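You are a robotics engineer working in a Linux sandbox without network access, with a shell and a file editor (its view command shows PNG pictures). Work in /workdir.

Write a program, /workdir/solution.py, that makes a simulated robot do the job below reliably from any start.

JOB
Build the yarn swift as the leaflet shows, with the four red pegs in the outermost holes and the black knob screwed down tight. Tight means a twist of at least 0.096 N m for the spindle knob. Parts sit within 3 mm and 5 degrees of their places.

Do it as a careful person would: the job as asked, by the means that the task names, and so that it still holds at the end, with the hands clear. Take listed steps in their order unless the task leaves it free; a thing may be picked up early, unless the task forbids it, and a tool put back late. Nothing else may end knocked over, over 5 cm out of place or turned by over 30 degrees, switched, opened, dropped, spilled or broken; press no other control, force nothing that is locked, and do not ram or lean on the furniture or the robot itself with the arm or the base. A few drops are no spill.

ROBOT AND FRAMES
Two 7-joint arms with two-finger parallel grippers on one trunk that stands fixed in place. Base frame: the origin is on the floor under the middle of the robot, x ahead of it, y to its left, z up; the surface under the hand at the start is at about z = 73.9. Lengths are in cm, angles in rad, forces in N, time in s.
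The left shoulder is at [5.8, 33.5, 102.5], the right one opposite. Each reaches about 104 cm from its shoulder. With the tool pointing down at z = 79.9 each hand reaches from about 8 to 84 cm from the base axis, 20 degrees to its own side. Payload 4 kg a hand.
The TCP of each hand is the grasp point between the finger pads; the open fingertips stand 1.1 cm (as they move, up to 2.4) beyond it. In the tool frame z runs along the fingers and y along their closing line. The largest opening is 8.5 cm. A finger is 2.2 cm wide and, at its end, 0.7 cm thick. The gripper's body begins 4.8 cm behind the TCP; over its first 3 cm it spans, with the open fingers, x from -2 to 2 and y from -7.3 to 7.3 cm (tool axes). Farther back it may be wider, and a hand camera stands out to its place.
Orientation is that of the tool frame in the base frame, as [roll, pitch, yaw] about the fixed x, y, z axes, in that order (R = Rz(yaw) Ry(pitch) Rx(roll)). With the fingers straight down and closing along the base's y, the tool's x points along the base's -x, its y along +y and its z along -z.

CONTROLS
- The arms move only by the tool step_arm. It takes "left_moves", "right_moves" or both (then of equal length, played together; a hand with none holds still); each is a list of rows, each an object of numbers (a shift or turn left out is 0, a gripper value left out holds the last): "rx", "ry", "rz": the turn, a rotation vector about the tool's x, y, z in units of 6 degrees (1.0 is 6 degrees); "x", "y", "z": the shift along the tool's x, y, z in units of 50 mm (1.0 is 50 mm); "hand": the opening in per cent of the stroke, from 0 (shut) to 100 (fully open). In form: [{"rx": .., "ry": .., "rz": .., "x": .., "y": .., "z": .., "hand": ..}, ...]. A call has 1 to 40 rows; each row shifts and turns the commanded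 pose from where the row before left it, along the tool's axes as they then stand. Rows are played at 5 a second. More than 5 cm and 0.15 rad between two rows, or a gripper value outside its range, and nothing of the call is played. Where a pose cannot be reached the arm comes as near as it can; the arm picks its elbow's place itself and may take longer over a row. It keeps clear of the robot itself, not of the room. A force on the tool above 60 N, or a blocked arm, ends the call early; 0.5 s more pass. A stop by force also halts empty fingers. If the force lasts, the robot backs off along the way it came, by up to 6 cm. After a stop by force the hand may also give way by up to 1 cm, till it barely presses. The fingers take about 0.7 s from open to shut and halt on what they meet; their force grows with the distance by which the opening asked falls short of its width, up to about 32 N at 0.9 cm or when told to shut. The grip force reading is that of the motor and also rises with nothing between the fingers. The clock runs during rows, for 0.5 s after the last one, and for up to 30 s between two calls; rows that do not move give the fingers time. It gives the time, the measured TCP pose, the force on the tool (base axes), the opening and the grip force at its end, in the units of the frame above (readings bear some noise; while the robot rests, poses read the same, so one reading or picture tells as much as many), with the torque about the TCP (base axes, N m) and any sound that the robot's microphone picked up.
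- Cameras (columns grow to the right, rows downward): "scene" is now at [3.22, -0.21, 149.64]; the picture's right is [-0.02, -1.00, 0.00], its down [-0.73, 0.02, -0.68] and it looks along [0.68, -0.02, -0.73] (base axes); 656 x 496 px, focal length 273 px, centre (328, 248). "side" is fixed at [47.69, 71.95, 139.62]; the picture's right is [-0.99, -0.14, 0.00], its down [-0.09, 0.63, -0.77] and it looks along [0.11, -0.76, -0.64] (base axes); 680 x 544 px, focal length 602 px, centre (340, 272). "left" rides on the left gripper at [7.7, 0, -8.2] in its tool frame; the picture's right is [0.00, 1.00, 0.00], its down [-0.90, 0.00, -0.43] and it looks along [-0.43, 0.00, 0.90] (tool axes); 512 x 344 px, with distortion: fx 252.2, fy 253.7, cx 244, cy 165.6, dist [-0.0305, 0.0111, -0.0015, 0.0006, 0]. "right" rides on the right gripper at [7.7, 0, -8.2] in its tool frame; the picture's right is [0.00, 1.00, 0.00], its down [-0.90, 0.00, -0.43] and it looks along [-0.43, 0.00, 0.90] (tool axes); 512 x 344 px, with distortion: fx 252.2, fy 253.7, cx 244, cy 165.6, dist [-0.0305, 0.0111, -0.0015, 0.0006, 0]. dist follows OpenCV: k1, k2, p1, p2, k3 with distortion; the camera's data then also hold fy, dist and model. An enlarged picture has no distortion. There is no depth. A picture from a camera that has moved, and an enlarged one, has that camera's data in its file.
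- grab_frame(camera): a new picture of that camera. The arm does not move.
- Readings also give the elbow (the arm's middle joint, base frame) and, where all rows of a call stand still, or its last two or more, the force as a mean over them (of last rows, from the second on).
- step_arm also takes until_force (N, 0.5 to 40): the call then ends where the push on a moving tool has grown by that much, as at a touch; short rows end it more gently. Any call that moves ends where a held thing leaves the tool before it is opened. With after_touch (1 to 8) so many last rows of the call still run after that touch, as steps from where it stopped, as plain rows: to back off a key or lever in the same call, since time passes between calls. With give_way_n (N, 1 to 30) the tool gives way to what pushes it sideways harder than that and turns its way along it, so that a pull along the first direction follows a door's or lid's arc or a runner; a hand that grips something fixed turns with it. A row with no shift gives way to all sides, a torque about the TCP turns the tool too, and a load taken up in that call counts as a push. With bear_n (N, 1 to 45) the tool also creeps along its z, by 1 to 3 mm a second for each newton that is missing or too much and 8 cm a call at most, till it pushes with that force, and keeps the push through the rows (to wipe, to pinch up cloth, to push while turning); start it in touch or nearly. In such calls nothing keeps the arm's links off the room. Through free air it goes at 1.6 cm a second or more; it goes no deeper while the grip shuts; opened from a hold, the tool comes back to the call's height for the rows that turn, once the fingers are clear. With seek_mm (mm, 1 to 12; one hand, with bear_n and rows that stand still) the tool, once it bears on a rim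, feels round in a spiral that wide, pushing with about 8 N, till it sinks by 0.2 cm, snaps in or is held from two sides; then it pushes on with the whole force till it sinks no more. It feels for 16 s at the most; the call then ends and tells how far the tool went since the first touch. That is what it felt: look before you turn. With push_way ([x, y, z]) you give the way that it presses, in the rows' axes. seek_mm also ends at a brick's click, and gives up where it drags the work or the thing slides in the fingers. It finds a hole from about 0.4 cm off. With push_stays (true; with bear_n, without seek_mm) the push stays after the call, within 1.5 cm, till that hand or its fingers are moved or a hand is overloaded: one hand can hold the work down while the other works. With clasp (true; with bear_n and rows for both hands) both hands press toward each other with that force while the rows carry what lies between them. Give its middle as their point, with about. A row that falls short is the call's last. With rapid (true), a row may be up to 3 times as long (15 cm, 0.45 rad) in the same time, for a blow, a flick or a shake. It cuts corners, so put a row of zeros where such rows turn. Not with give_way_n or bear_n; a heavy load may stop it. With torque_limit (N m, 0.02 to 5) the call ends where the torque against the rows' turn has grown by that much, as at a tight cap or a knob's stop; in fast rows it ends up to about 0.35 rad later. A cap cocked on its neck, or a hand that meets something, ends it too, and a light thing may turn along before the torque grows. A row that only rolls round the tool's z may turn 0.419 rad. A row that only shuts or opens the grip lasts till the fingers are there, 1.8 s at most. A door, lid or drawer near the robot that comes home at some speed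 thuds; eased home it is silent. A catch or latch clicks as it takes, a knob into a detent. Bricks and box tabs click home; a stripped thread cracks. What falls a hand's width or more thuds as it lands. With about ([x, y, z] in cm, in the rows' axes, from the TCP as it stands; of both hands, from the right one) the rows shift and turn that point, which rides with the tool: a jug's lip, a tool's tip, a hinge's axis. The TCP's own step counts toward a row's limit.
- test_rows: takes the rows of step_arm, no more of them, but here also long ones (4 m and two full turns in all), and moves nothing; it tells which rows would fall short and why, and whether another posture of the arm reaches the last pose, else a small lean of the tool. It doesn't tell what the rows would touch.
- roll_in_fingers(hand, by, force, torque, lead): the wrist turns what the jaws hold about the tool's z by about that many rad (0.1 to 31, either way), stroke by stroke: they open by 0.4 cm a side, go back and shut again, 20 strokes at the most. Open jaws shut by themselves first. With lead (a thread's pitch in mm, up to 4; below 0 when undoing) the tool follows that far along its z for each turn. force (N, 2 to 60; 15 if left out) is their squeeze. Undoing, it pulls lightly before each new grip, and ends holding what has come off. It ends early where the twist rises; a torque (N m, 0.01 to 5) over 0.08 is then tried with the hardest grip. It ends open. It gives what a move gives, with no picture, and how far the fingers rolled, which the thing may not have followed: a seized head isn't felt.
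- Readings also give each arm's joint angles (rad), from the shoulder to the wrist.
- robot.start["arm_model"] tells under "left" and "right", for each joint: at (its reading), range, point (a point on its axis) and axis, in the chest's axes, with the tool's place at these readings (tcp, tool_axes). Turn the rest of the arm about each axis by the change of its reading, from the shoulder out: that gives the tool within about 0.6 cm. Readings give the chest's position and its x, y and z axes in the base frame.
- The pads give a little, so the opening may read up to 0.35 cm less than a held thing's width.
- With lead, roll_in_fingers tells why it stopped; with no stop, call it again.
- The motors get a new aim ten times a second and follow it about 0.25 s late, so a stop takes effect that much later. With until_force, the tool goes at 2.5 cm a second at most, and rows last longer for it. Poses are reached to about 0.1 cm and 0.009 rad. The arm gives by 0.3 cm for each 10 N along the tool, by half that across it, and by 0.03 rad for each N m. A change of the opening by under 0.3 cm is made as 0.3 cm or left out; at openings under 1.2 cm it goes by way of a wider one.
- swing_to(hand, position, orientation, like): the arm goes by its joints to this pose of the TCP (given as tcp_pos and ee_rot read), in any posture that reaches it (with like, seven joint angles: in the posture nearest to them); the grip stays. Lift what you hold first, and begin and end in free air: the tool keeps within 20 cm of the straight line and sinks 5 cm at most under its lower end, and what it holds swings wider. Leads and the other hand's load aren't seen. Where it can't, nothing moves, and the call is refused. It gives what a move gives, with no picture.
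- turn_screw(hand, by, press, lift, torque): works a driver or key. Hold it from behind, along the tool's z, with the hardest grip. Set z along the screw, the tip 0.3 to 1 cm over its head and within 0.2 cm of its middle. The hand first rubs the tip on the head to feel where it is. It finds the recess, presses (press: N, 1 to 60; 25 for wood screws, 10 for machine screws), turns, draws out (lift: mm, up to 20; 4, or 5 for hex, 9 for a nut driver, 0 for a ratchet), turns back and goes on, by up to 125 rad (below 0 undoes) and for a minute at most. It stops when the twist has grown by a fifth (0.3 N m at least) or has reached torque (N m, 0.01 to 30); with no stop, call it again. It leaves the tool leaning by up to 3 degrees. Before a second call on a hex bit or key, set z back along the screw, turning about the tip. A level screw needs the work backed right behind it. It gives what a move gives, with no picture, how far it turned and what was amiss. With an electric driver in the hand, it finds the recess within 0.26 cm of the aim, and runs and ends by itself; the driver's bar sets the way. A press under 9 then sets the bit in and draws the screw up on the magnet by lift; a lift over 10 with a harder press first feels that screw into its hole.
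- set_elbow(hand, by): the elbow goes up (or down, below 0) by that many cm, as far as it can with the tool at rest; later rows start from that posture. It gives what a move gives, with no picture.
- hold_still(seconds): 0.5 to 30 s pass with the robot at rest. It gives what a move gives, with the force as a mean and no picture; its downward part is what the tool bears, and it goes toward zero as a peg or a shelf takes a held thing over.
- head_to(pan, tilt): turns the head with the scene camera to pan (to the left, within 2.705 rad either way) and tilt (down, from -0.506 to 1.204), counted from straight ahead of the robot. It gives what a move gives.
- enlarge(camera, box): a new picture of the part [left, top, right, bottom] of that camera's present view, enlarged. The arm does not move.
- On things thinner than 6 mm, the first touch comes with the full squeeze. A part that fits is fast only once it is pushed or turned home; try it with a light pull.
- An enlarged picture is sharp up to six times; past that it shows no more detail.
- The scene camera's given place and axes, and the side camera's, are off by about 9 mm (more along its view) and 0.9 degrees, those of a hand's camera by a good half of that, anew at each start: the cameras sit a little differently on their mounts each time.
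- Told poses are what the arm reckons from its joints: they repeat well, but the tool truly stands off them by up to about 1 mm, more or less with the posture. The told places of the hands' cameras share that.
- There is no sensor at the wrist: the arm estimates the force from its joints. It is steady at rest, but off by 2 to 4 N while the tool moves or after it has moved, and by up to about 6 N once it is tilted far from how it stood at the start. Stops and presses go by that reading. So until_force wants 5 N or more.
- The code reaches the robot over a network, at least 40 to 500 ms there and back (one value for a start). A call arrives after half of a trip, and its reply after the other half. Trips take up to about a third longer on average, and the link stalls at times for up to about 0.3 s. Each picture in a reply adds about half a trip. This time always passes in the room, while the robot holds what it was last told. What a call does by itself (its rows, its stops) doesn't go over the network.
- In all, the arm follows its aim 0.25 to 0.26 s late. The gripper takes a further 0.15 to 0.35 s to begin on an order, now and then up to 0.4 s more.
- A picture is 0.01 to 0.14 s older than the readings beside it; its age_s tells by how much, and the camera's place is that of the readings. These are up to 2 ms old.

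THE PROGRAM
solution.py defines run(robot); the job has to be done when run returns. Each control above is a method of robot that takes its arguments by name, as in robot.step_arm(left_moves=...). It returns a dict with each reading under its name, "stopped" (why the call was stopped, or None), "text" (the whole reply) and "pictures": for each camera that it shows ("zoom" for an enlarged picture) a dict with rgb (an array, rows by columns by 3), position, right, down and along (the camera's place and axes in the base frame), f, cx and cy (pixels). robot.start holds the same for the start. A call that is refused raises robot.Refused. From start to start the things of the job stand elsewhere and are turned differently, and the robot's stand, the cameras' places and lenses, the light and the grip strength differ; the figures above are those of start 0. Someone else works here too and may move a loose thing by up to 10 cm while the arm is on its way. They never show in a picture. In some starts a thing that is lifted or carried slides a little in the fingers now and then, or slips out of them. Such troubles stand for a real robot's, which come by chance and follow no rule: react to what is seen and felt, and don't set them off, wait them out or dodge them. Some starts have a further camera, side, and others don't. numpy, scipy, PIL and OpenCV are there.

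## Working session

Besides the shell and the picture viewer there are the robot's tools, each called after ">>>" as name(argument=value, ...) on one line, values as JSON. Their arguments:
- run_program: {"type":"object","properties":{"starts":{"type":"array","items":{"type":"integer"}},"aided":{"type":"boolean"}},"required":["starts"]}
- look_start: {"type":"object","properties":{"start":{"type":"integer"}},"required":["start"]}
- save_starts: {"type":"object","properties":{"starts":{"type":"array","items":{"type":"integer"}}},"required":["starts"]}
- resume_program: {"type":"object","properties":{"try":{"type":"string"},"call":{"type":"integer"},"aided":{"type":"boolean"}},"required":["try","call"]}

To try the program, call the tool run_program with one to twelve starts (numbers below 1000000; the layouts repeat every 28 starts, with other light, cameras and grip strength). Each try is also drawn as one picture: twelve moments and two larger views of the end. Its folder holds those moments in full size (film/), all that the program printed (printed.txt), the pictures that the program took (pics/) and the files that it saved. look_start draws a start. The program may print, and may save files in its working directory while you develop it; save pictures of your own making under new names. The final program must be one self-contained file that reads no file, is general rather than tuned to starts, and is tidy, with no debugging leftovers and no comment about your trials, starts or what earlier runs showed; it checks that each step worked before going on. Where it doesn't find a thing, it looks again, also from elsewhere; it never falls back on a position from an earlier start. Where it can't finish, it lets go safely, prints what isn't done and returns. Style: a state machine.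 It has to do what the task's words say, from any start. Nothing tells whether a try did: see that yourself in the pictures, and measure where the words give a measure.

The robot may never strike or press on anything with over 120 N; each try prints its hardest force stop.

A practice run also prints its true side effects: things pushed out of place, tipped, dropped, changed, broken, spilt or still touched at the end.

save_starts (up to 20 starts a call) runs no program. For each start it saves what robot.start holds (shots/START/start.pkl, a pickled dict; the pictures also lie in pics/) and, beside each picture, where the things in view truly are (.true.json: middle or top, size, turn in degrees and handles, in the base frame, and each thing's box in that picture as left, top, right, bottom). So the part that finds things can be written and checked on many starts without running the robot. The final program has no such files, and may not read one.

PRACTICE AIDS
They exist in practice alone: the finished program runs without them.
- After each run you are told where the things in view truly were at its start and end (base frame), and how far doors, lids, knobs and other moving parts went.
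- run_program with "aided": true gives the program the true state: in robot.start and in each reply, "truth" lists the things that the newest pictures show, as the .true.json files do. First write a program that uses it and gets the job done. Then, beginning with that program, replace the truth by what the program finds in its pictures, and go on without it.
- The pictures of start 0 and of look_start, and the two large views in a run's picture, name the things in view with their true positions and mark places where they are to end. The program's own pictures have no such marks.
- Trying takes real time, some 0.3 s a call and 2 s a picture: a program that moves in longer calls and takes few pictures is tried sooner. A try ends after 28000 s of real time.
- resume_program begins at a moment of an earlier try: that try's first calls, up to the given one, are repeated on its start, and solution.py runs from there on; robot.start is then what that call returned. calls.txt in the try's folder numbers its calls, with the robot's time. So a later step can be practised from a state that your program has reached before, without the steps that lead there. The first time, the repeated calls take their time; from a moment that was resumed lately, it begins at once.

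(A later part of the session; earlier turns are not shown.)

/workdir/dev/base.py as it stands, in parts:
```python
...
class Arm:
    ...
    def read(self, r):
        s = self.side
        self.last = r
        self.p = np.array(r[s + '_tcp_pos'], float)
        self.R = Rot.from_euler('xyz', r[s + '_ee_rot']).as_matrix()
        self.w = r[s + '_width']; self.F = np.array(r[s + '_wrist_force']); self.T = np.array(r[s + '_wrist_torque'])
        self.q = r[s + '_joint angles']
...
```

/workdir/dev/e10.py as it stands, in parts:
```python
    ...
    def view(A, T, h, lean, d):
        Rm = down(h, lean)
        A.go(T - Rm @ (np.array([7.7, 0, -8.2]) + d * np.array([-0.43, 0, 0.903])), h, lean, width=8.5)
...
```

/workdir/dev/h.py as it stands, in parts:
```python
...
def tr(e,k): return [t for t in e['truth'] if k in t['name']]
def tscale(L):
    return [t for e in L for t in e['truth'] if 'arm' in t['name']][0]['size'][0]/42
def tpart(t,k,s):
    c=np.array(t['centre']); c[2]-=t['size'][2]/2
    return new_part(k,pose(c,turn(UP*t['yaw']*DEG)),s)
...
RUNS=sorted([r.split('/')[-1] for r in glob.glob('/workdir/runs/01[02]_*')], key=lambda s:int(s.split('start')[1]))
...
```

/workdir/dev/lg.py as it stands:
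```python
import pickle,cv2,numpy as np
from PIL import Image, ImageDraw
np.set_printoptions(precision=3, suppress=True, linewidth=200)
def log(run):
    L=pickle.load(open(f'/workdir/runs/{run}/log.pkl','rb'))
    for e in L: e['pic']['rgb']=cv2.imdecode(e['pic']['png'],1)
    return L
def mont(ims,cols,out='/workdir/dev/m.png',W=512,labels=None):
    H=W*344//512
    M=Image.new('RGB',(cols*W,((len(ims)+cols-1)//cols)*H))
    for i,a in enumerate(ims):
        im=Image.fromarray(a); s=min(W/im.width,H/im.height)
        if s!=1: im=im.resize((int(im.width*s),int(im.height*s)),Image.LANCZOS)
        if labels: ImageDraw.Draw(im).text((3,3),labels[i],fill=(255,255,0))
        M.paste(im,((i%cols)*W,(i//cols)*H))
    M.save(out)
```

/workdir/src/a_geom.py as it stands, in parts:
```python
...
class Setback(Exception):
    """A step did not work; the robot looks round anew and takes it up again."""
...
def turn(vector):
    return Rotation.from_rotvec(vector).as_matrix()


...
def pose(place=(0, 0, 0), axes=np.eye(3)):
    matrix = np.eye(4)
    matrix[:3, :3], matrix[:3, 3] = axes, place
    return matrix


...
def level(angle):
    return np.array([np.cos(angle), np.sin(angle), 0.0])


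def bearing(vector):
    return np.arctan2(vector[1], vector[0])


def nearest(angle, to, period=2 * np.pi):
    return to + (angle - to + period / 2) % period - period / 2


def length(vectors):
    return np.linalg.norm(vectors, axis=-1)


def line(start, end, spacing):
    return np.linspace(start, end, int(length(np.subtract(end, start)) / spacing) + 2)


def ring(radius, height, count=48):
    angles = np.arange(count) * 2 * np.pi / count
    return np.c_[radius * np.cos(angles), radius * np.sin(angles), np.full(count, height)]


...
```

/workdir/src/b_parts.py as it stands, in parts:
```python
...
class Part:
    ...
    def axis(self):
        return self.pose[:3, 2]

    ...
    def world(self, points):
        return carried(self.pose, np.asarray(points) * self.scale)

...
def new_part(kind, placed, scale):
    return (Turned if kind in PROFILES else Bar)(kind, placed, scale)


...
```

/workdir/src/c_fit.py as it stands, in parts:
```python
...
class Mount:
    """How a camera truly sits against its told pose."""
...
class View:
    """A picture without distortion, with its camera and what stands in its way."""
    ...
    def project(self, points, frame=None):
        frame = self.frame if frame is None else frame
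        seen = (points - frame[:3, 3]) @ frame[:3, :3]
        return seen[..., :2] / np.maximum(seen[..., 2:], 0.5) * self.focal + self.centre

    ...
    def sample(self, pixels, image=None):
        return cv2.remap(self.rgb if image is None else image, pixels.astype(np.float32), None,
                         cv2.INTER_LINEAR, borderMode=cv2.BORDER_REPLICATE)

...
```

View /workdir/dev/m.png

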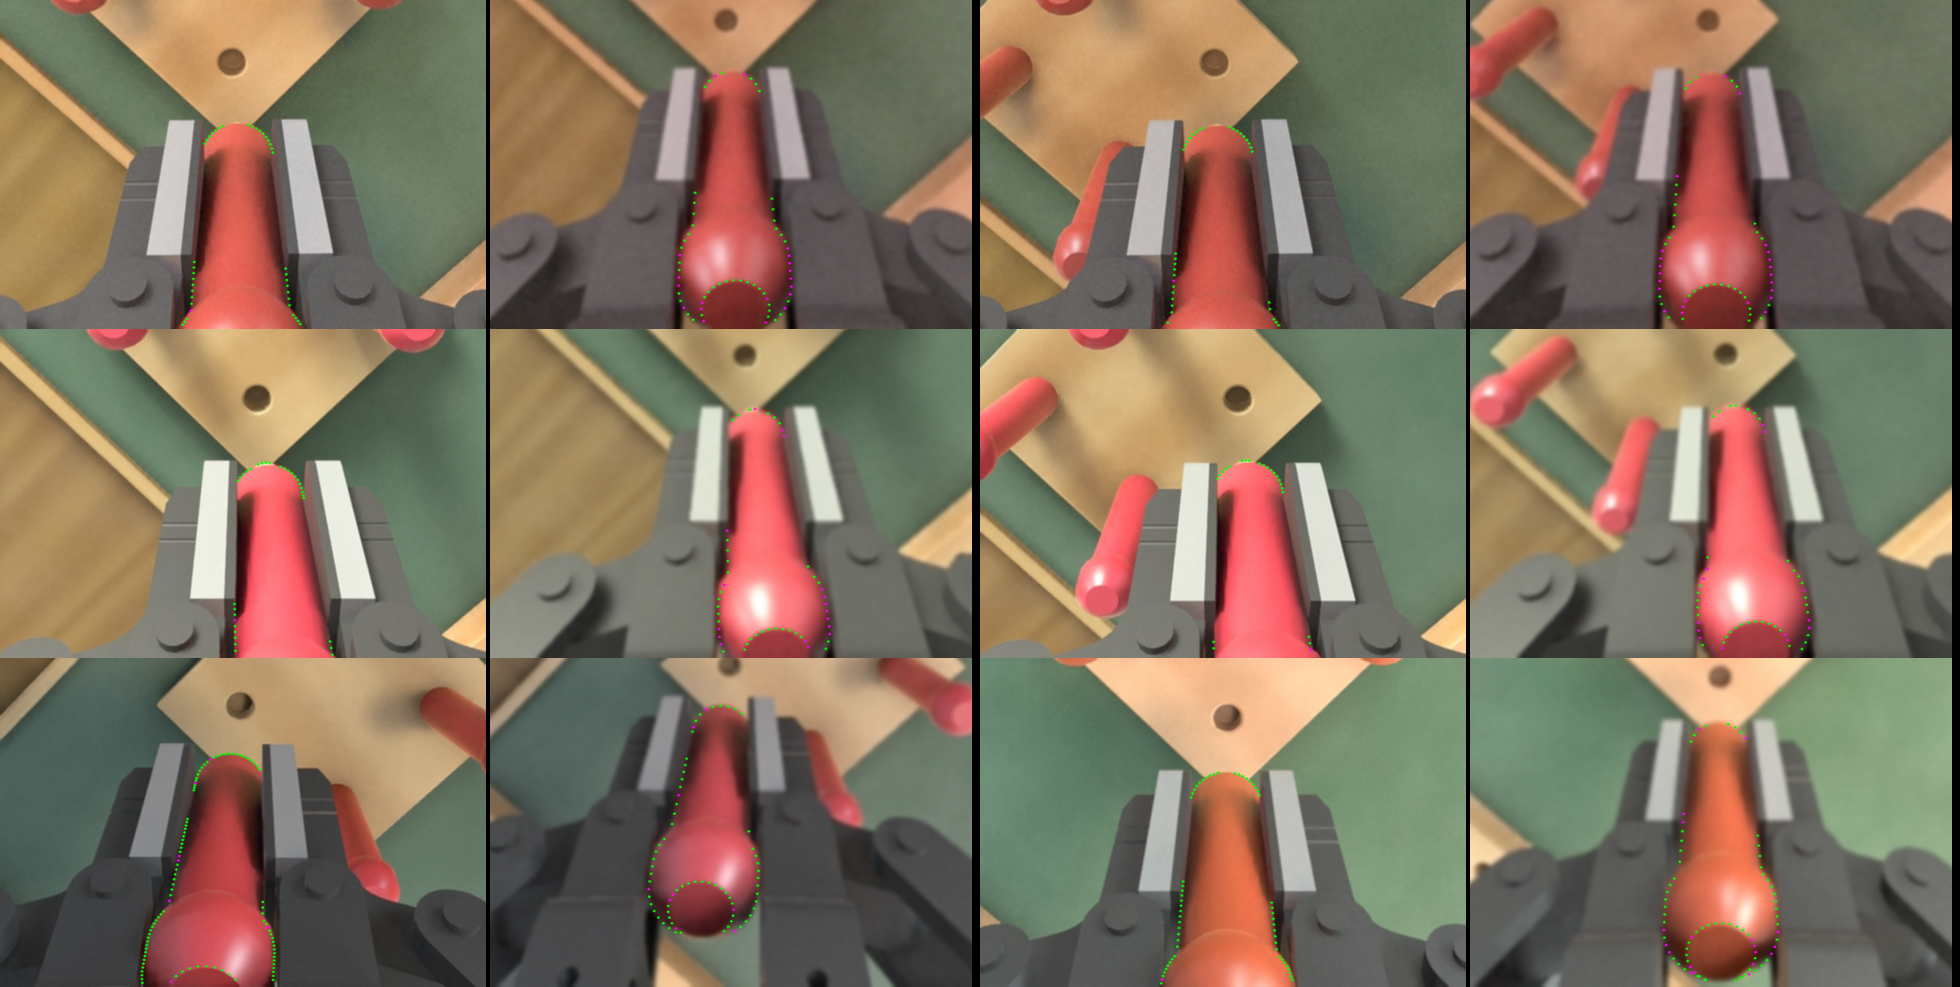

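```bash
cd /workdir; cat > dev/t7.py <<'E'
exec(open('/workdir/dev/h.py').read())
rows={}
for r in RUNS:
    L=log(r); s=tscale(L); es=[e for e in L if e['tag']=='survey']; e=es[0]
    m=Mount(); vs=[View(x['pic'],m) for x in es[1:]]
    def get(k,i=0):
        p=tpart(tr(e,k)[i],k,s); v=min(vs,key=lambda v:length(v.project(p.place)-v.size/2)); return fit(p,[v],(1.2,1.2,.3),(0,0,1*DEG)),v
    out={}
    def col(v,P): return np.median(v.sample(v.project(P)[None])[0],0)
    f,v=get('foot'); out['foot']=col(v,f.world(ring(4,2.2))); out['mat']=col(v,f.world(ring(10,0)))
    a=bearing(f.pose[:3,0])+np.pi/2; out['table']=col(v,f.place+level(a)*15+line((0,-5,0),(0,5,0),1))
    for k in('pale','dark'): q,v=get(k); out[k]=col(v,q.world(line((-9,0,1.7),(9,0,1.7),1)))
    q,v=get('collar'); out['collar']=col(v,q.world(ring(1,1.5))); q,v=get('knob'); out['knob']=col(v,q.world(ring(.8,2.8)))
    q,v=get('peg'); out['peg']=col(v,q.world(line((0,0,2),(0,0,7),.3))); out['block']=col(v,q.world(ring(1.7,1.2)))
    print(r[4:].ljust(8),' '.join('%s %3d %3d %3d |'%(k[:3],*c) for k,c in out.items()))
    for k,c in out.items(): rows.setdefault(k,[]).append([np.log(c[0]/c[1]),np.log(c[2]/c[1]),np.log(c.mean()/out['mat'].mean())])
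for k,v in rows.items(): print(k.ljust(7),np.min(v,0).round(2),np.max(v,0).round(2))
E
python3 dev/t7.py
```

```text
start1   foo 224 170 118 | mat  78  86  67 | tab 117  73  53 | pal 221 163 116 | dar 124  94  86 | col 254 254 254 | kno  84  77  80 | peg  95  33  19 | blo 166  99  74 |
start2   foo 171 130  79 | mat  79  87  62 | tab 125  84  61 | pal 195 134  85 | dar  94  64  52 | col 246 247 220 | kno  76  71  64 | peg 107  35  22 | blo 169 115  75 |
start3   foo 216 175 129 | mat  95 110  82 | tab 130  96  75 | pal 231 181 128 | dar 126  95  81 | col 254 254 254 | kno 104 102  99 | peg 142  55  32 | blo 182 124  89 |
start4   foo 217 162 119 | mat  93 100  81 | tab 124  83  74 | pal 199 153 117 | dar 101  78  71 | col 250 241 232 | kno  99 100 104 | peg 119  31  38 | blo 165 120  90 |
start5   foo 191 156  83 | mat  78 100  72 | tab 115  95  57 | pal 190 167  91 | dar  94  78  54 | col 217 229 206 | kno  71  76  72 | peg 122  35  26 | blo 150 109  56 |
start6   foo 234 160  94 | mat  99 101  69 | tab 184 106  70 | pal 251 181 111 | dar 133  92  71 | col 254 247 219 | kno 109  96  92 | peg 160  47  46 | blo 195 116  70 |
start7   foo 190 144  82 | mat  71  80  64 | tab 120  84  55 | pal 176 135  99 | dar  90  68  60 | col 212 207 191 | kno  52  49  49 | peg  74  29   9 | blo 136  98  58 |
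start8   foo 167 119  73 | mat  65  77  56 | tab 102  72  40 | pal 232 169 110 | dar 102  74  62 | col 200 190 162 | kno  63  59  55 | peg 120  30  29 | blo 155 118  75 |
start9   foo 212 143  99 | mat  82  89  65 | tab 143 104  42 | pal 210 151  99 | dar 113  83  69 | col 237 232 208 | kno 108 100  94 | peg 108  30  25 | blo 179 126  94 |
start10  foo 254 216 146 | mat 109 121  99 | tab 194 136  82 | pal 254 207 148 | dar 146 107  94 | col 245 237 254 | kno  89  82  89 | peg 157  54  54 | blo 191 140 105 |
start11  foo 228 177 120 | mat  87 100  77 | tab 141 109  61 | pal 219 158 116 | dar 111  78  72 | col 235 233 226 | kno  76  75  76 | peg 104  37  28 | blo 178 132  90 |
start12  foo 183 148  86 | mat  69  85  62 | tab 114  76  48 | pal 198 167  97 | dar 117 103  81 | col 223 236 210 | kno 108 110  99 | peg  94  32  32 | blo 179 151 112 |
start13  foo 240 193 121 | mat  90 105  77 | tab 130 102  39 | pal 216 189 123 | dar 116  98  78 | col 228 242 232 | kno 104 100  96 | peg 120  42  43 | blo 172 135  90 |
start14  foo 226 170 116 | mat 100 110  85 | tab 148 116  71 | pal 202 164 113 | dar 112  89  73 | col 237 228 217 | kno  88  84  85 | peg 101  35  30 | blo 192 146 104 |
start15  foo 254 211 138 | mat 107 127 102 | tab 165 124  80 | pal 243 196 128 | dar 147 123 108 | col 254 254 254 | kno 105 104 107 | peg 145  51  21 | blo 184 136  76 |
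start16  foo 206 158 108 | mat  86  98  72 | tab 156 109 100 | pal 198 153 107 | dar  96  71  61 | col 233 241 243 | kno  65  63  63 | peg 120  42  35 | blo 150 100  65 |
start17  foo 171 135  89 | mat  75  86  71 | tab 122  89  51 | pal 183 140  90 | dar 111  89  80 | col 214 219 224 | kno  75  77  80 | peg 107  29  29 | blo 126  93  59 |
start19  foo 254 230 167 | mat 140 137 108 | tab 208 145 103 | pal 248 198 143 | dar 137  97  82 | col 254 254 254 | kno 101  89  89 | peg 137  38  40 | blo 225 158 106 |
foot    [ 0.1  -0.63  0.51] [ 0.39 -0.3   0.79]
mat     [-0.24 -0.38  0.  ] [ 0.02 -0.18  0.  ]
table   [ 0.19 -0.96 -0.01] [ 0.55 -0.09  0.35]
pale    [ 0.13 -0.6   0.42] [ 0.37 -0.27  0.94]
dark    [ 0.13 -0.36 -0.2 ] [ 0.38 -0.08  0.33]
collar  [-0.06 -0.16  0.68] [0.05 0.07 1.19]
knob    [-0.06 -0.1  -0.35] [0.12 0.08 0.38]
peg     [ 0.92 -1.13 -0.64] [ 1.39  0.21 -0.07]
block   [ 0.17 -0.67  0.17] [ 0.52 -0.28  0.71]
```

```bash
cd /workdir; cat > src/e_find.py <<'E'


# ---------------------------------------------------------------- finding things

CELL = 0.25  # cm a pixel in views from above

# Log of red over green, of blue over green and of brightness, each against the mat's: middle and spread.
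COLOURS = {
    "mat": ((0, 0, 0), (0.09, 0.11, 0.6)),
    "foot": ((0.38, -0.18, 0.65), (0.17, 0.2, 0.35)),
    "pale": ((0.38, -0.16, 0.7), (0.17, 0.2, 0.35)),
    "dark": ((0.42, 0.0, 0.0), (0.2, 0.2, 0.35)),
    "collar": ((0.12, 0.22, 0.9), (0.14, 0.2, 0.4)),
    "knob": ((0.15, 0.24, -0.3), (0.14, 0.15, 0.7)),
    "peg": ((1.3, 0, -0.2), (0.42, 9, 0.9)),
}
# Length, width and height of the patch that each thing makes.
PATCHES = {"foot": (14, 14, 2), "pale": (42, 3.2, 1.5), "dark": (42, 3.2, 1.5),
           "collar": (3.2, 3.2, 1), "knob": (3.2, 3.2, 1.7), "peg": (7, 1.6, 0.9)}


def tones(rgb):
    logs = np.log(rgb + 6)
    return np.stack([logs[..., 0] - logs[..., 1], logs[..., 2] - logs[..., 1], np.log(rgb.mean(-1) + 6)], -1)


def plan_grid(centre, heading, depth, width):
    """Places on a level rectangle, as a picture whose rows run along `heading`."""
    along, across = np.meshgrid(np.arange(*depth, CELL), np.arange(*width, CELL), indexing="ij")
    return centre + along[..., None] * level(heading) + across[..., None] * level(heading + np.pi / 2)


class Tray:
    """The green mat: its middle, the heading of its short side, its half sizes and its colour."""

    def __init__(self, view, height):
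        grid = plan_grid(UP * height, 0, (25, 105), (-70, 70))
        seen = tones(view.sample(view.project(grid)))
        red, blue = seen[..., 0], seen[..., 1]
        green = (red < 0.08) & (blue > -0.5) & (blue < -0.08) & (red + blue < -0.16)
        for _ in range(2):
            green = cv2.morphologyEx(green.astype(np.uint8), cv2.MORPH_OPEN, np.ones((3, 3)))
            joined = cv2.morphologyEx(green, cv2.MORPH_CLOSE, np.ones((23, 3)))
            count, labels, stats, _ = cv2.connectedComponentsWithStats(joined)
            if count < 2:
                raise Setback("the tray is not in sight")
            mat = (labels == 1 + stats[1:, cv2.CC_STAT_AREA].argmax()) & (green > 0)
            self.colour = np.median(seen[mat], axis=0)
            green = self.likeness(seen, "mat") > 0.25
        corners = cv2.boxPoints(cv2.minAreaRect(grid[mat][:, :2].astype(np.float32)))
        short, long = sorted(np.diff(corners[:3], axis=0), key=length)
        self.centre = np.r_[corners.mean(0), height]
        self.heading = nearest(bearing(short), 0, np.pi)
        self.half = np.array([length(short), length(long)]) / 2
        if not (10 < self.half[0] < 20 and 30 < self.half[1] < 50):
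            raise Setback("the tray is not in sight")

    def likeness(self, seen, kind):
        middle, spread = COLOURS[kind]
        return np.exp(-0.5 * length((seen - self.colour - middle) / spread) ** 2).astype(np.float32)

    def at(self, along, across):
        return self.centre + along * level(self.heading) + across * level(self.heading + np.pi / 2)

    def margin(self, points):
        """How far inside the rim the points lie."""
        return (self.half - abs((points - self.centre) @ turn(UP * self.heading))[..., :2]).min(-1)

    def surroundings(self):
        depth, width = self.half + 15
        return plan_grid(self.centre, self.heading, (-depth, depth), (-width, width))


def patches(kind, view, tray, scale, known, count):
    """Places and headings of the likeliest patches of the kind's colour and size, apart from known parts."""
    long, wide, height = np.array(PATCHES[kind]) * scale
    likeness = tray.likeness(tones(view.rgb), kind)
    for part in known:
        for solid in part.solids:
            if view.depth(part.world(solid.corners)).min() > 3:
                corners = view.project(part.world(solid.corners)).round().astype(np.int32)
                cv2.fillConvexPoly(likeness, cv2.convexHull(corners), 0)
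    grid = tray.surroundings() + UP * height
    above = view.sample(view.project(grid), np.pad(likeness[1:-1, 1:-1], 1))
    reach = CELL * int(long / 2 / CELL + 7)
    offsets = plan_grid(np.zeros(3), tray.heading, *[(-reach, reach + CELL / 2)] * 2)
    headings = np.arange(0, np.pi, wide / long / 2) if long > wide else np.zeros(1)
    scores = []
    for heading in headings:
        along, across = abs(offsets @ level(heading)), abs(offsets @ level(heading + np.pi / 2))
        outside = np.hypot(np.maximum(along - (long - wide) / 2, 0), across) - wide / 2
        inner, outer = outside < -0.2, (outside > 0.4) & (outside < 1.5)
        scores.append(cv2.filter2D(above, -1, (inner / inner.sum() - outer / outer.sum()).astype(np.float32)))
    score, way = np.max(scores, axis=0), np.argmax(scores, axis=0)
    found = []
    while len(found) < count and score.max() > 0.12:
        peak = np.unravel_index(score.argmax(), score.shape)
        found.append((grid[peak] - UP * height, headings[way[peak]]))
        along, across = (abs((grid - grid[peak]) @ level(found[-1][1] + quarter)) for quarter in (0, np.pi / 2))
        score[(along < 0.7 * long) & (across < wide)] = 0
    return found


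def resting_poses(kind, place, heading, eye, scale):
    """The ways in which a thing of this kind may rest where a patch was seen, the usual one first."""
    def lying(towards, middle, radius, tilt=np.pi / 2):
        axes = turn(UP * towards) @ turn([0, tilt, 0])
        return pose(place + (UP * radius - axes[:, 2] * middle) * scale, axes)

    upright = pose(place, turn(UP * heading))
    if kind == "collar":
        return [upright] + [lying(step * 30 * DEG, 0.76, 1.63) for step in range(6)]
    if kind == "knob":
        return [upright, lying(0, 1.44, 1.44, np.pi)] + [lying(step * 30 * DEG, 1.6, 1.5, 82 * DEG)
                                                         for step in range(12)]
    if kind == "peg":
        middle = place + UP * PATCHES[kind][2] * scale
        standing = middle + (eye - middle) * 4.2 * scale / (eye[2] - middle[2])
        return [pose(np.r_[standing[:2], place[2] + 0.2]),
                lying(heading, 4.9, 0.88), lying(heading + np.pi, 4.9, 0.88)]
    return [upright]


def is_upright(part):
    return part.axis[2] > 0.95


def settle(part, views, shift, height):
    """Fits a part that rests somewhere near where it is thought to be."""
    if isinstance(part, Bar):
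        return fit(part, views, (shift, shift, height), (height * DEG, 2 * height * DEG, 3 * shift * DEG),
                   part.pose[:3, :3])
    if abs(part.axis[2]) > 0.95:
        return fit(part, views, (shift, shift, height))
    return fit(part, views, (shift, shift, height), (0, 5 * DEG, 10 * DEG), turn(UP * bearing(part.axis)))


def identify(kind, place, heading, view, scale):
    """The best fitting part at a patch."""
    best = None
    for placed in resting_poses(kind, place, heading, view.eye, scale):
        part = settle(new_part(kind, placed, scale), [view], 0.6, 0.4)
        if best is None and part.quality > 0.8:
            return part
        if best is None or part.quality > best.quality + 0.05 * is_upright(best):
            best = part
    return best
E
cat > dev/t8.py <<'E'
exec(open('/workdir/dev/h.py').read())
import time
ims=[]
for r in (RUNS if len(sys.argv)<2 else sys.argv[1:]):
    L=log(r); s=tscale(L); es=[e for e in L if e['tag']=='survey']; e=es[0]
    m=Mount(); wide=View(e['pic'],m); vs=[View(x['pic'],m) for x in es[1:]]
    t0=time.time(); T=Tray(wide,74.5); tt=tr(e,'tray') or tr(L[0],'tray'); f=tr(e,'foot')[0]
    out='%s tray %s %.1f half %s %s'%(r[4:],(T.centre-(f['centre']-6*level((f['yaw']+90)*DEG)))[:2].round(1),T.heading/DEG-f['yaw']-90,T.half.round(1),tt[0]['size'] if tt else '')
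    known=[]
    for k in ('foot','pale','dark','collar','knob','peg'):
        n=4 if k=='peg' else 1
        got=[]
        for place,h in patches(k,wide,T,1.0,known,n+2):
            v=min(vs,key=lambda v:length(v.project(place)-v.size/2)); q=identify(k,place,h,v,1.0); got.append(q)
        out+=' | '+k
        for q in got:
            d=min(length((q.world(UP*q.height/2)-t['centre'])[:2]) for t in tr(e,k))
            out+=' %.2f%s%s'%(q.quality,'' if is_upright(q) else 'L','' if d<3 else '!')
        known+=sorted(got,key=lambda q:-q.quality)[:n]
    print(out,'%.1fs'%(time.time()-t0))
E
python3 dev/t8.py
```

```text
start1 tray [-0.1 -1.5] -0.7 half [14.7 40.4] [82.9, 31.8, 2.0] | foot 0.95 0.21! 0.17! | pale 0.93 0.38! 0.32! | dark 0.93 0.36! 0.36! | collar 0.84 0.54L! 0.76L! | knob 0.87 0.39L! 0.00! | peg 0.81L 0.73L! 0.79L 0.68 0.40L 0.66 6.2s
start2 tray [1.5 0.8] -0.8 half [15. 41.] [83.8, 32.2, 2.0] | foot 0.94 0.28! 0.17! | pale 0.96 0.22! 0.61! | dark 0.94 0.42! 0.41! | collar 0.93 0.78L! 0.75L! | knob 0.80 0.00! 0.30! | peg 0.67 0.75L! 0.77L 0.71 0.67 0.36! 5.5s
start3 tray [-1.1 -0.1] 1.0 half [15.  40.8] [83.4, 32.0, 2.0] | foot 0.96 0.30! 0.16! | pale 0.90 0.77! 0.31! | dark 0.71 0.32! 0.26! | collar 0.77 0.00! 0.00! | knob 0.92 0.00! 0.00! | peg 0.75 0.77L 0.75 0.72 0.44L! 0.33 3.7s
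start4 tray [-0.2  0.8] -1.7 half [14.8 40.1] [80.8, 31.0, 2.0] | foot 0.92 0.26! 0.09! | pale 0.96 0.25! 0.72! | dark 0.97 0.23! 0.27! | collar 0.78 | knob 0.89 0.00! 0.00! | peg 0.78 0.74 0.75 0.78L 0.36L! 0.32L 3.9s
start5 tray [2.1 0.6] -0.4 half [15.1 41.3] [84.6, 32.5, 2.1] | foot 0.87 0.29! 0.20! | pale 0.66 0.53! 0.31! | dark 0.90 0.33! 0.30! | collar 0.83 0.83L! 0.71L! | knob 0.85 0.39L! 0.36L! | peg 0.70L! 0.74 0.83L 0.76L! 0.37! 0.46L 6.3s
start6 tray [-0.9  0.7] 0.2 half [14.5 39.3] [83.0, 31.8, 2.0] | foot 0.96 0.23! 0.20! | pale 0.93 0.35! 0.37! | dark 0.93 0.33! 0.38! | collar 0.75 0.75L! 0.67L! | knob 0.84 0.50L! 0.00! | peg 0.82L 0.79L 0.73 0.74L 0.43 0.38 6.1s
start7 tray [-0.1  0.6] 0.0 half [14.5 39.6] [80.9, 31.1, 2.0] | foot 0.98 0.22! 0.22! | pale 0.95 0.00! 0.63! | dark 0.91 0.00! 0.38! | collar 0.82 0.00! 0.00! | knob 0.78 0.00! 0.00! | peg 0.72L! 0.72L! 0.73L! 0.68 0.41L 0.42L 3.9s
start8 tray [ 2.7 -2.1] 0.4 half [14.3 38.9] [79.7, 30.6, 1.9] | foot 0.81! 0.31! 0.28! | pale 0.63 0.30! 0.29! | dark 0.84! 0.29! 0.33! | collar 0.81! 0.68L! 0.80L! | knob 0.79! 0.00! 0.00! | peg 0.77L! 0.77L! 0.74L 0.69L 0.29 0.36L! 5.9s
start9 tray [0.1 0.8] 0.3 half [15.  40.8]  | foot 0.97 0.31! 0.32! | pale 0.93 0.38! 0.38! | dark 0.94 0.41! 0.40! | collar 0.93 0.71L! 0.00! | knob 0.82 0.39! 0.43L! | peg 0.78L! 0.71 0.76L! 0.70 0.38! 0.52L 6.5s
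start10 tray [2.  1.3] -0.6 half [14.8 39.6] [80.1, 30.7, 2.0] | foot 0.93 0.26! 0.30! | pale 0.95 0.34! 0.31! | dark 0.93 0.45! 0.30! | collar 0.75 0.74L! 0.73L! | knob 0.84 0.52L! 0.30! | peg 0.84L! 0.80L! 0.82L! 0.78L 0.38L! 0.74 8.1s
start11 tray [ 0.3 -1.2] 1.3 half [14.5 39.1] [80.6, 30.9, 2.0] | foot 0.83 0.39! 0.34! | pale 0.72 0.38! 0.34! | dark 0.86 0.38! 0.27! | collar 0.68 0.00! 0.00! | knob 0.82 0.57L! 0.53L! | peg 0.77L 0.75L 0.73L 0.79L 0.38! 0.36! 6.3sTraceback (most recent call last):
  File "/workdir/dev/t8.py", line 7, in <module>
    t0=time.time(); T=Tray(wide,74.5); tt=tr(e,'tray') or tr(L[0],'tray'); f=tr(e,'foot')[0]
                      ~~~~^^^^^^^^^^^
  File "solution", line 523, in __init__
Setback: the tray is not in sight
```

```bash
cd /workdir && ls && wc -l src/* && cat src/a_geom.py src/b_parts.py
```

```text
dev
pics
runs
shots
solution.py
src
start0
  104 src/a_geom.py
  156 src/b_parts.py
  173 src/c_fit.py
   34 src/d_calib.py
  147 src/e_find.py
  614 total
"""Builds the yarn swift: collar, pale arm, dark arm, knob, then the four pegs.

The head camera finds the parts; the hand cameras, calibrated on the arms of
the kit, measure them closely by fitting their outlines to the pictures.  Each
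pick and each placement is planned for reach and clearance and then checked.
Lengths are in cm and angles in rad; a pose is a 4 x 4 matrix in the base frame.
"""
import copy
import itertools

import cv2
import numpy as np
from scipy.spatial import ConvexHull
from scipy.spatial.transform import Rotation

DEG = np.pi / 180
UP = np.array([0.0, 0.0, 1.0])


class Setback(Exception):
    """A step did not work; the robot looks round anew and takes it up again."""


# ---------------------------------------------------------------- geometry

def turn(vector):
    return Rotation.from_rotvec(vector).as_matrix()


def turn_vector(axes):
    return Rotation.from_matrix(axes).as_rotvec()


def pose(place=(0, 0, 0), axes=np.eye(3)):
    matrix = np.eye(4)
    matrix[:3, :3], matrix[:3, 3] = axes, place
    return matrix


def carried(matrix, points):
    return np.asarray(points) @ matrix[:3, :3].T + matrix[:3, 3]


def level(angle):
    return np.array([np.cos(angle), np.sin(angle), 0.0])


def bearing(vector):
    return np.arctan2(vector[1], vector[0])


def nearest(angle, to, period=2 * np.pi):
    return to + (angle - to + period / 2) % period - period / 2


def length(vectors):
    return np.linalg.norm(vectors, axis=-1)


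def line(start, end, spacing):
    return np.linspace(start, end, int(length(np.subtract(end, start)) / spacing) + 2)


def ring(radius, height, count=48):
    angles = np.arange(count) * 2 * np.pi / count
    return np.c_[radius * np.cos(angles), radius * np.sin(angles), np.full(count, height)]


def tool_axes(heading, lean):
    """Fingers down, the camera looking toward `heading`; `lean` swings the fingertips that way."""
    return turn(UP * heading) @ turn([0, np.pi - lean, 0])


class Solid:
    """A convex body, given by its corners."""

    def __init__(self, corners):
        self.corners = np.asarray(corners, float)
        self.planes = np.unique(ConvexHull(self.corners).equations.round(6), axis=0)

    def blocks(self, eye, points, margin=0.0, beyond=1.0):
        """Which lines of sight from the eye to the points pass through the body."""
        outside = self.planes[:, :3] @ eye + self.planes[:, 3] - margin
        rate = (points - eye) @ self.planes[:, :3].T
        crossing = -outside / np.where(abs(rate) < 1e-9, 1e-9, rate)
        enters = np.where(rate < -1e-9, crossing, 0).max(1)
        leaves = np.where(rate < -1e-9, beyond, crossing).min(1)
        return enters < leaves


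def solve(errors, spread, start=None, rounds=3):
    """Robust least squares: `errors` come in units of their noise, `spread` is each unknown's prior."""
    spread = np.asarray(spread, float)
    unknowns = np.zeros(len(spread)) if start is None else np.array(start, float)
    free = np.flatnonzero(spread)
    for _ in range(rounds):
        error, weight = errors(unknowns)
        steps = np.eye(len(spread))[free] * 1e-4
        slopes = np.array([errors(unknowns + step)[0] - error for step in steps]) / 1e-4
        weighted = slopes * weight / (1 + error ** 2)
        prior = spread[free] ** -2
        unknowns[free] -= np.linalg.solve(weighted @ slopes.T + np.diag(prior),
                                          weighted @ error + prior * unknowns[free])
    return unknowns


# ---------------------------------------------------------------- the kit, at its nominal size

BAR_LENGTH, BAR_WIDTH, BAR_HEIGHT = 42.0, 3.05, 1.72
HOLE_PLACES, HOLE_RADIUS, NOTCH = (11.46, 15.28, 19.1), 0.508, 1.6
FOOT_RADIUS, FOOT_HEIGHT, SPINDLE_TOP = 7.17, 2.26, 6.98
COLLAR_HEIGHT, KNOB_HEIGHT, PEG_HEIGHT, TENON = 1.52, 2.89, 8.56, 1.23

# Turned parts: convex pieces, each a list of (radius, height) from the bottom up.
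PROFILES = {
    "foot": [[(FOOT_RADIUS, 0.58), (FOOT_RADIUS, 1.86), (6.8, FOOT_HEIGHT)],
             [(0.38, FOOT_HEIGHT), (0.38, SPINDLE_TOP)]],
    "collar": [[(1.585, 0), (1.63, 0.05), (1.63, 1.47), (1.585, COLLAR_HEIGHT)]],
    "knob": [[(1.04, 0), (1.04, 1.53)], [(1.58, 1.53), (1.58, 2.6), (1.31, KNOB_HEIGHT)]],
    "peg": [[(0.35, 0), (0.48, 0.15), (0.48, TENON)], [(0.868, TENON), (0.727, 7.2)],
            [(0.727, 7.2), (0.895, 7.62), (0.858, 8.16), (0.49, PEG_HEIGHT)]],
}


class Part:
    """One thing of the kit; its origin is the middle of its underside."""

    def __init__(self, kind, placed, scale):
        self.kind, self.pose, self.scale = kind, placed, scale
        self.quality = 0.0

    @property
    def place(self):
        return self.pose[:3, 3]

    @property
    def axis(self):
        return self.pose[:3, 2]

    def at(self, placed):
        twin = copy.copy(self)
        twin.pose = placed
        return twin

    def world(self, points):
        return carried(self.pose, np.asarray(points) * self.scale)

    def local(self, points):
        return carried(np.linalg.inv(self.pose), points) / self.scale

    def hides(self, eye, points):
        eye, points = self.local(eye), self.local(points)
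        return np.any([solid.blocks(eye, points, 0.15) for solid in self.solids], axis=0)


class Turned(Part):
    """The foot, the collar, the knob or a peg."""
    SOLIDS = {kind: [Solid(np.vstack([ring(*point) for point in piece])) for piece in pieces]
              for kind, pieces in PROFILES.items()}

    @property
    def solids(self):
        return self.SOLIDS[self.kind]

    @property
    def height(self):
        return PROFILES[self.kind][-1][-1][1]

    def outline(self, view):
        """Points on the edges that the view should show, and the edges' directions."""
        eye = self.local(view.eye)
        points, tangents = [], []
        for solid in self.solids:
            pixels = view.project(self.world(solid.corners)).astype(np.float32)
            order = cv2.convexHull(pixels, returnPoints=False).ravel()
            order = np.r_[order, order[0]]
            run = np.r_[0, np.cumsum(length(np.diff(pixels[order], axis=0)))]
            marks = np.linspace(0, run[-1], int(np.clip(run[-1] / 4, 24, 140)), endpoint=False)
            side = np.searchsorted(run, marks, "right") - 1
            first, step = solid.corners[order[side]], np.diff(solid.corners[order], axis=0)[side]
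            rim = first + step * ((marks - run[side]) / np.diff(run)[side])[:, None]
            free = np.ones(len(rim), bool)
            for other in self.solids:
                if other is not solid:
                    free &= ~other.blocks(eye, rim, 0.02, beyond=9.0)
            points.append(rim[free])
            tangents.append(step[free])
        if self.kind == "collar" and not 0 < eye[2] < COLLAR_HEIGHT:
            bore = ring(0.47, COLLAR_HEIGHT - 0.05 if eye[2] > 0 else 0.05, 36)
            points.append(bore)
            tangents.append(np.cross(UP, bore))
        if self.kind == "peg" and eye[2] - PEG_HEIGHT > 0.4 * length(eye[:2]):
            crown = ring(0.49, PEG_HEIGHT, 30)
            points.append(crown)
            tangents.append(np.cross(UP, crown))
        return np.vstack(points), np.vstack(tangents)


class Bar(Part):
    """One of the two arms, along its x axis: "pale" is notched above, "dark" below."""
    height = BAR_HEIGHT
    solids = [Solid(list(itertools.product((-BAR_LENGTH / 2, BAR_LENGTH / 2),
                                           (-BAR_WIDTH / 2, BAR_WIDTH / 2), (0, BAR_HEIGHT))))]
    holes = np.array([(side * x, 0, BAR_HEIGHT) for side in (-1, 1) for x in HOLE_PLACES])

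    def outline(self, view):
        eye = self.local(view.eye)
        half_length, half_width = BAR_LENGTH / 2, BAR_WIDTH / 2
        edges = []
        for side in (-1, 1):
            edges.append(line((side * half_length, -half_width + 0.3, BAR_HEIGHT),
                              (side * half_length, half_width - 0.3, BAR_HEIGHT), 0.3))
            for end, z in itertools.product((-1, 1), (0, BAR_HEIGHT)):
                if z or side * eye[1] > half_width + 0.15 * eye[2]:
                    edges.append(line((end * (NOTCH + 0.4), side * half_width, z),
                                      (end * (half_length - 0.4), side * half_width, z), 0.7))
        middle = (0, 0, BAR_HEIGHT / 2 if self.kind == "pale" else BAR_HEIGHT)
        edges += [ring(HOLE_RADIUS, 0, 24) + hole for hole in (*self.holes, middle)]
        return np.vstack(edges), np.vstack([np.gradient(edge, axis=0) for edge in edges])


def new_part(kind, placed, scale):
    return (Turned if kind in PROFILES else Bar)(kind, placed, scale)


# ---------------------------------------------------------------- the gripper

def fingertip(opening):
    """How far the fingertips stand beyond the TCP."""
    return np.sqrt(5.715 ** 2 - ((opening - 1.25) / 2) ** 2) - 3.315


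def gripper_pieces(opening):
    """Half of the hand as prisms along the tool's x: (x from, x to, outline in y and z)."""
    pad, tip = opening / 2, fingertip(opening)
    return [
        (-1.1, 1.1, [(pad, tip - 3.75), (pad, tip), (pad + 0.75, tip), (pad + 0.75, tip - 3.75)]),
        (-0.8, 0.8, [(pad + 0.7, tip - 4), (pad + 0.7, tip - 0.6), (pad + 1.4, tip - 0.6),
                     (pad + 1.7, tip - 4)]),
        (-1.5, 1.5, [(pad + 0.3, tip - 5.6), (pad + 0.3, tip - 3.6), (pad + 1.8, tip - 3.6),
                     (pad + 3.1, tip - 4.3), (7.0, -6.6), (7.0, -8)]),
        (-2.0, 2.0, [(0, -8), (0, -4.8), (3.8, -4.8), (3.8, -8)]),
        (-3.8, 3.8, [(0, -15), (0, -7.5), (3.8, -7.5), (3.8, -15)]),
        (-5.6, -3.0, [(0, -12.3), (0, -8.5), (1.5, -8.5), (1.5, -12.3)]),
        (6.5, 10.1, [(0, -11.7), (0, -8), (1.5, -8), (1.5, -11.7)]),
        (-4.6, 8.1, [(0, -24), (0, -13.8), (5, -13.8), (5, -24)]),
    ]


class Fingers:
    """The fingers of a hand, as something that stands in its camera's way."""

    def __init__(self, tool, opening):
        self.to_tool = np.linalg.inv(tool)
        self.solids = [Solid([(x, side * y, z) for x in (back, front) for y, z in outline])
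                       for back, front, outline in gripper_pieces(opening)[:4] for side in (-1, 1)]

    def hides(self, eye, points):
        eye, points = carried(self.to_tool, eye), carried(self.to_tool, points)
        return np.any([solid.blocks(eye, points, 0.06) for solid in self.solids], axis=0)
```

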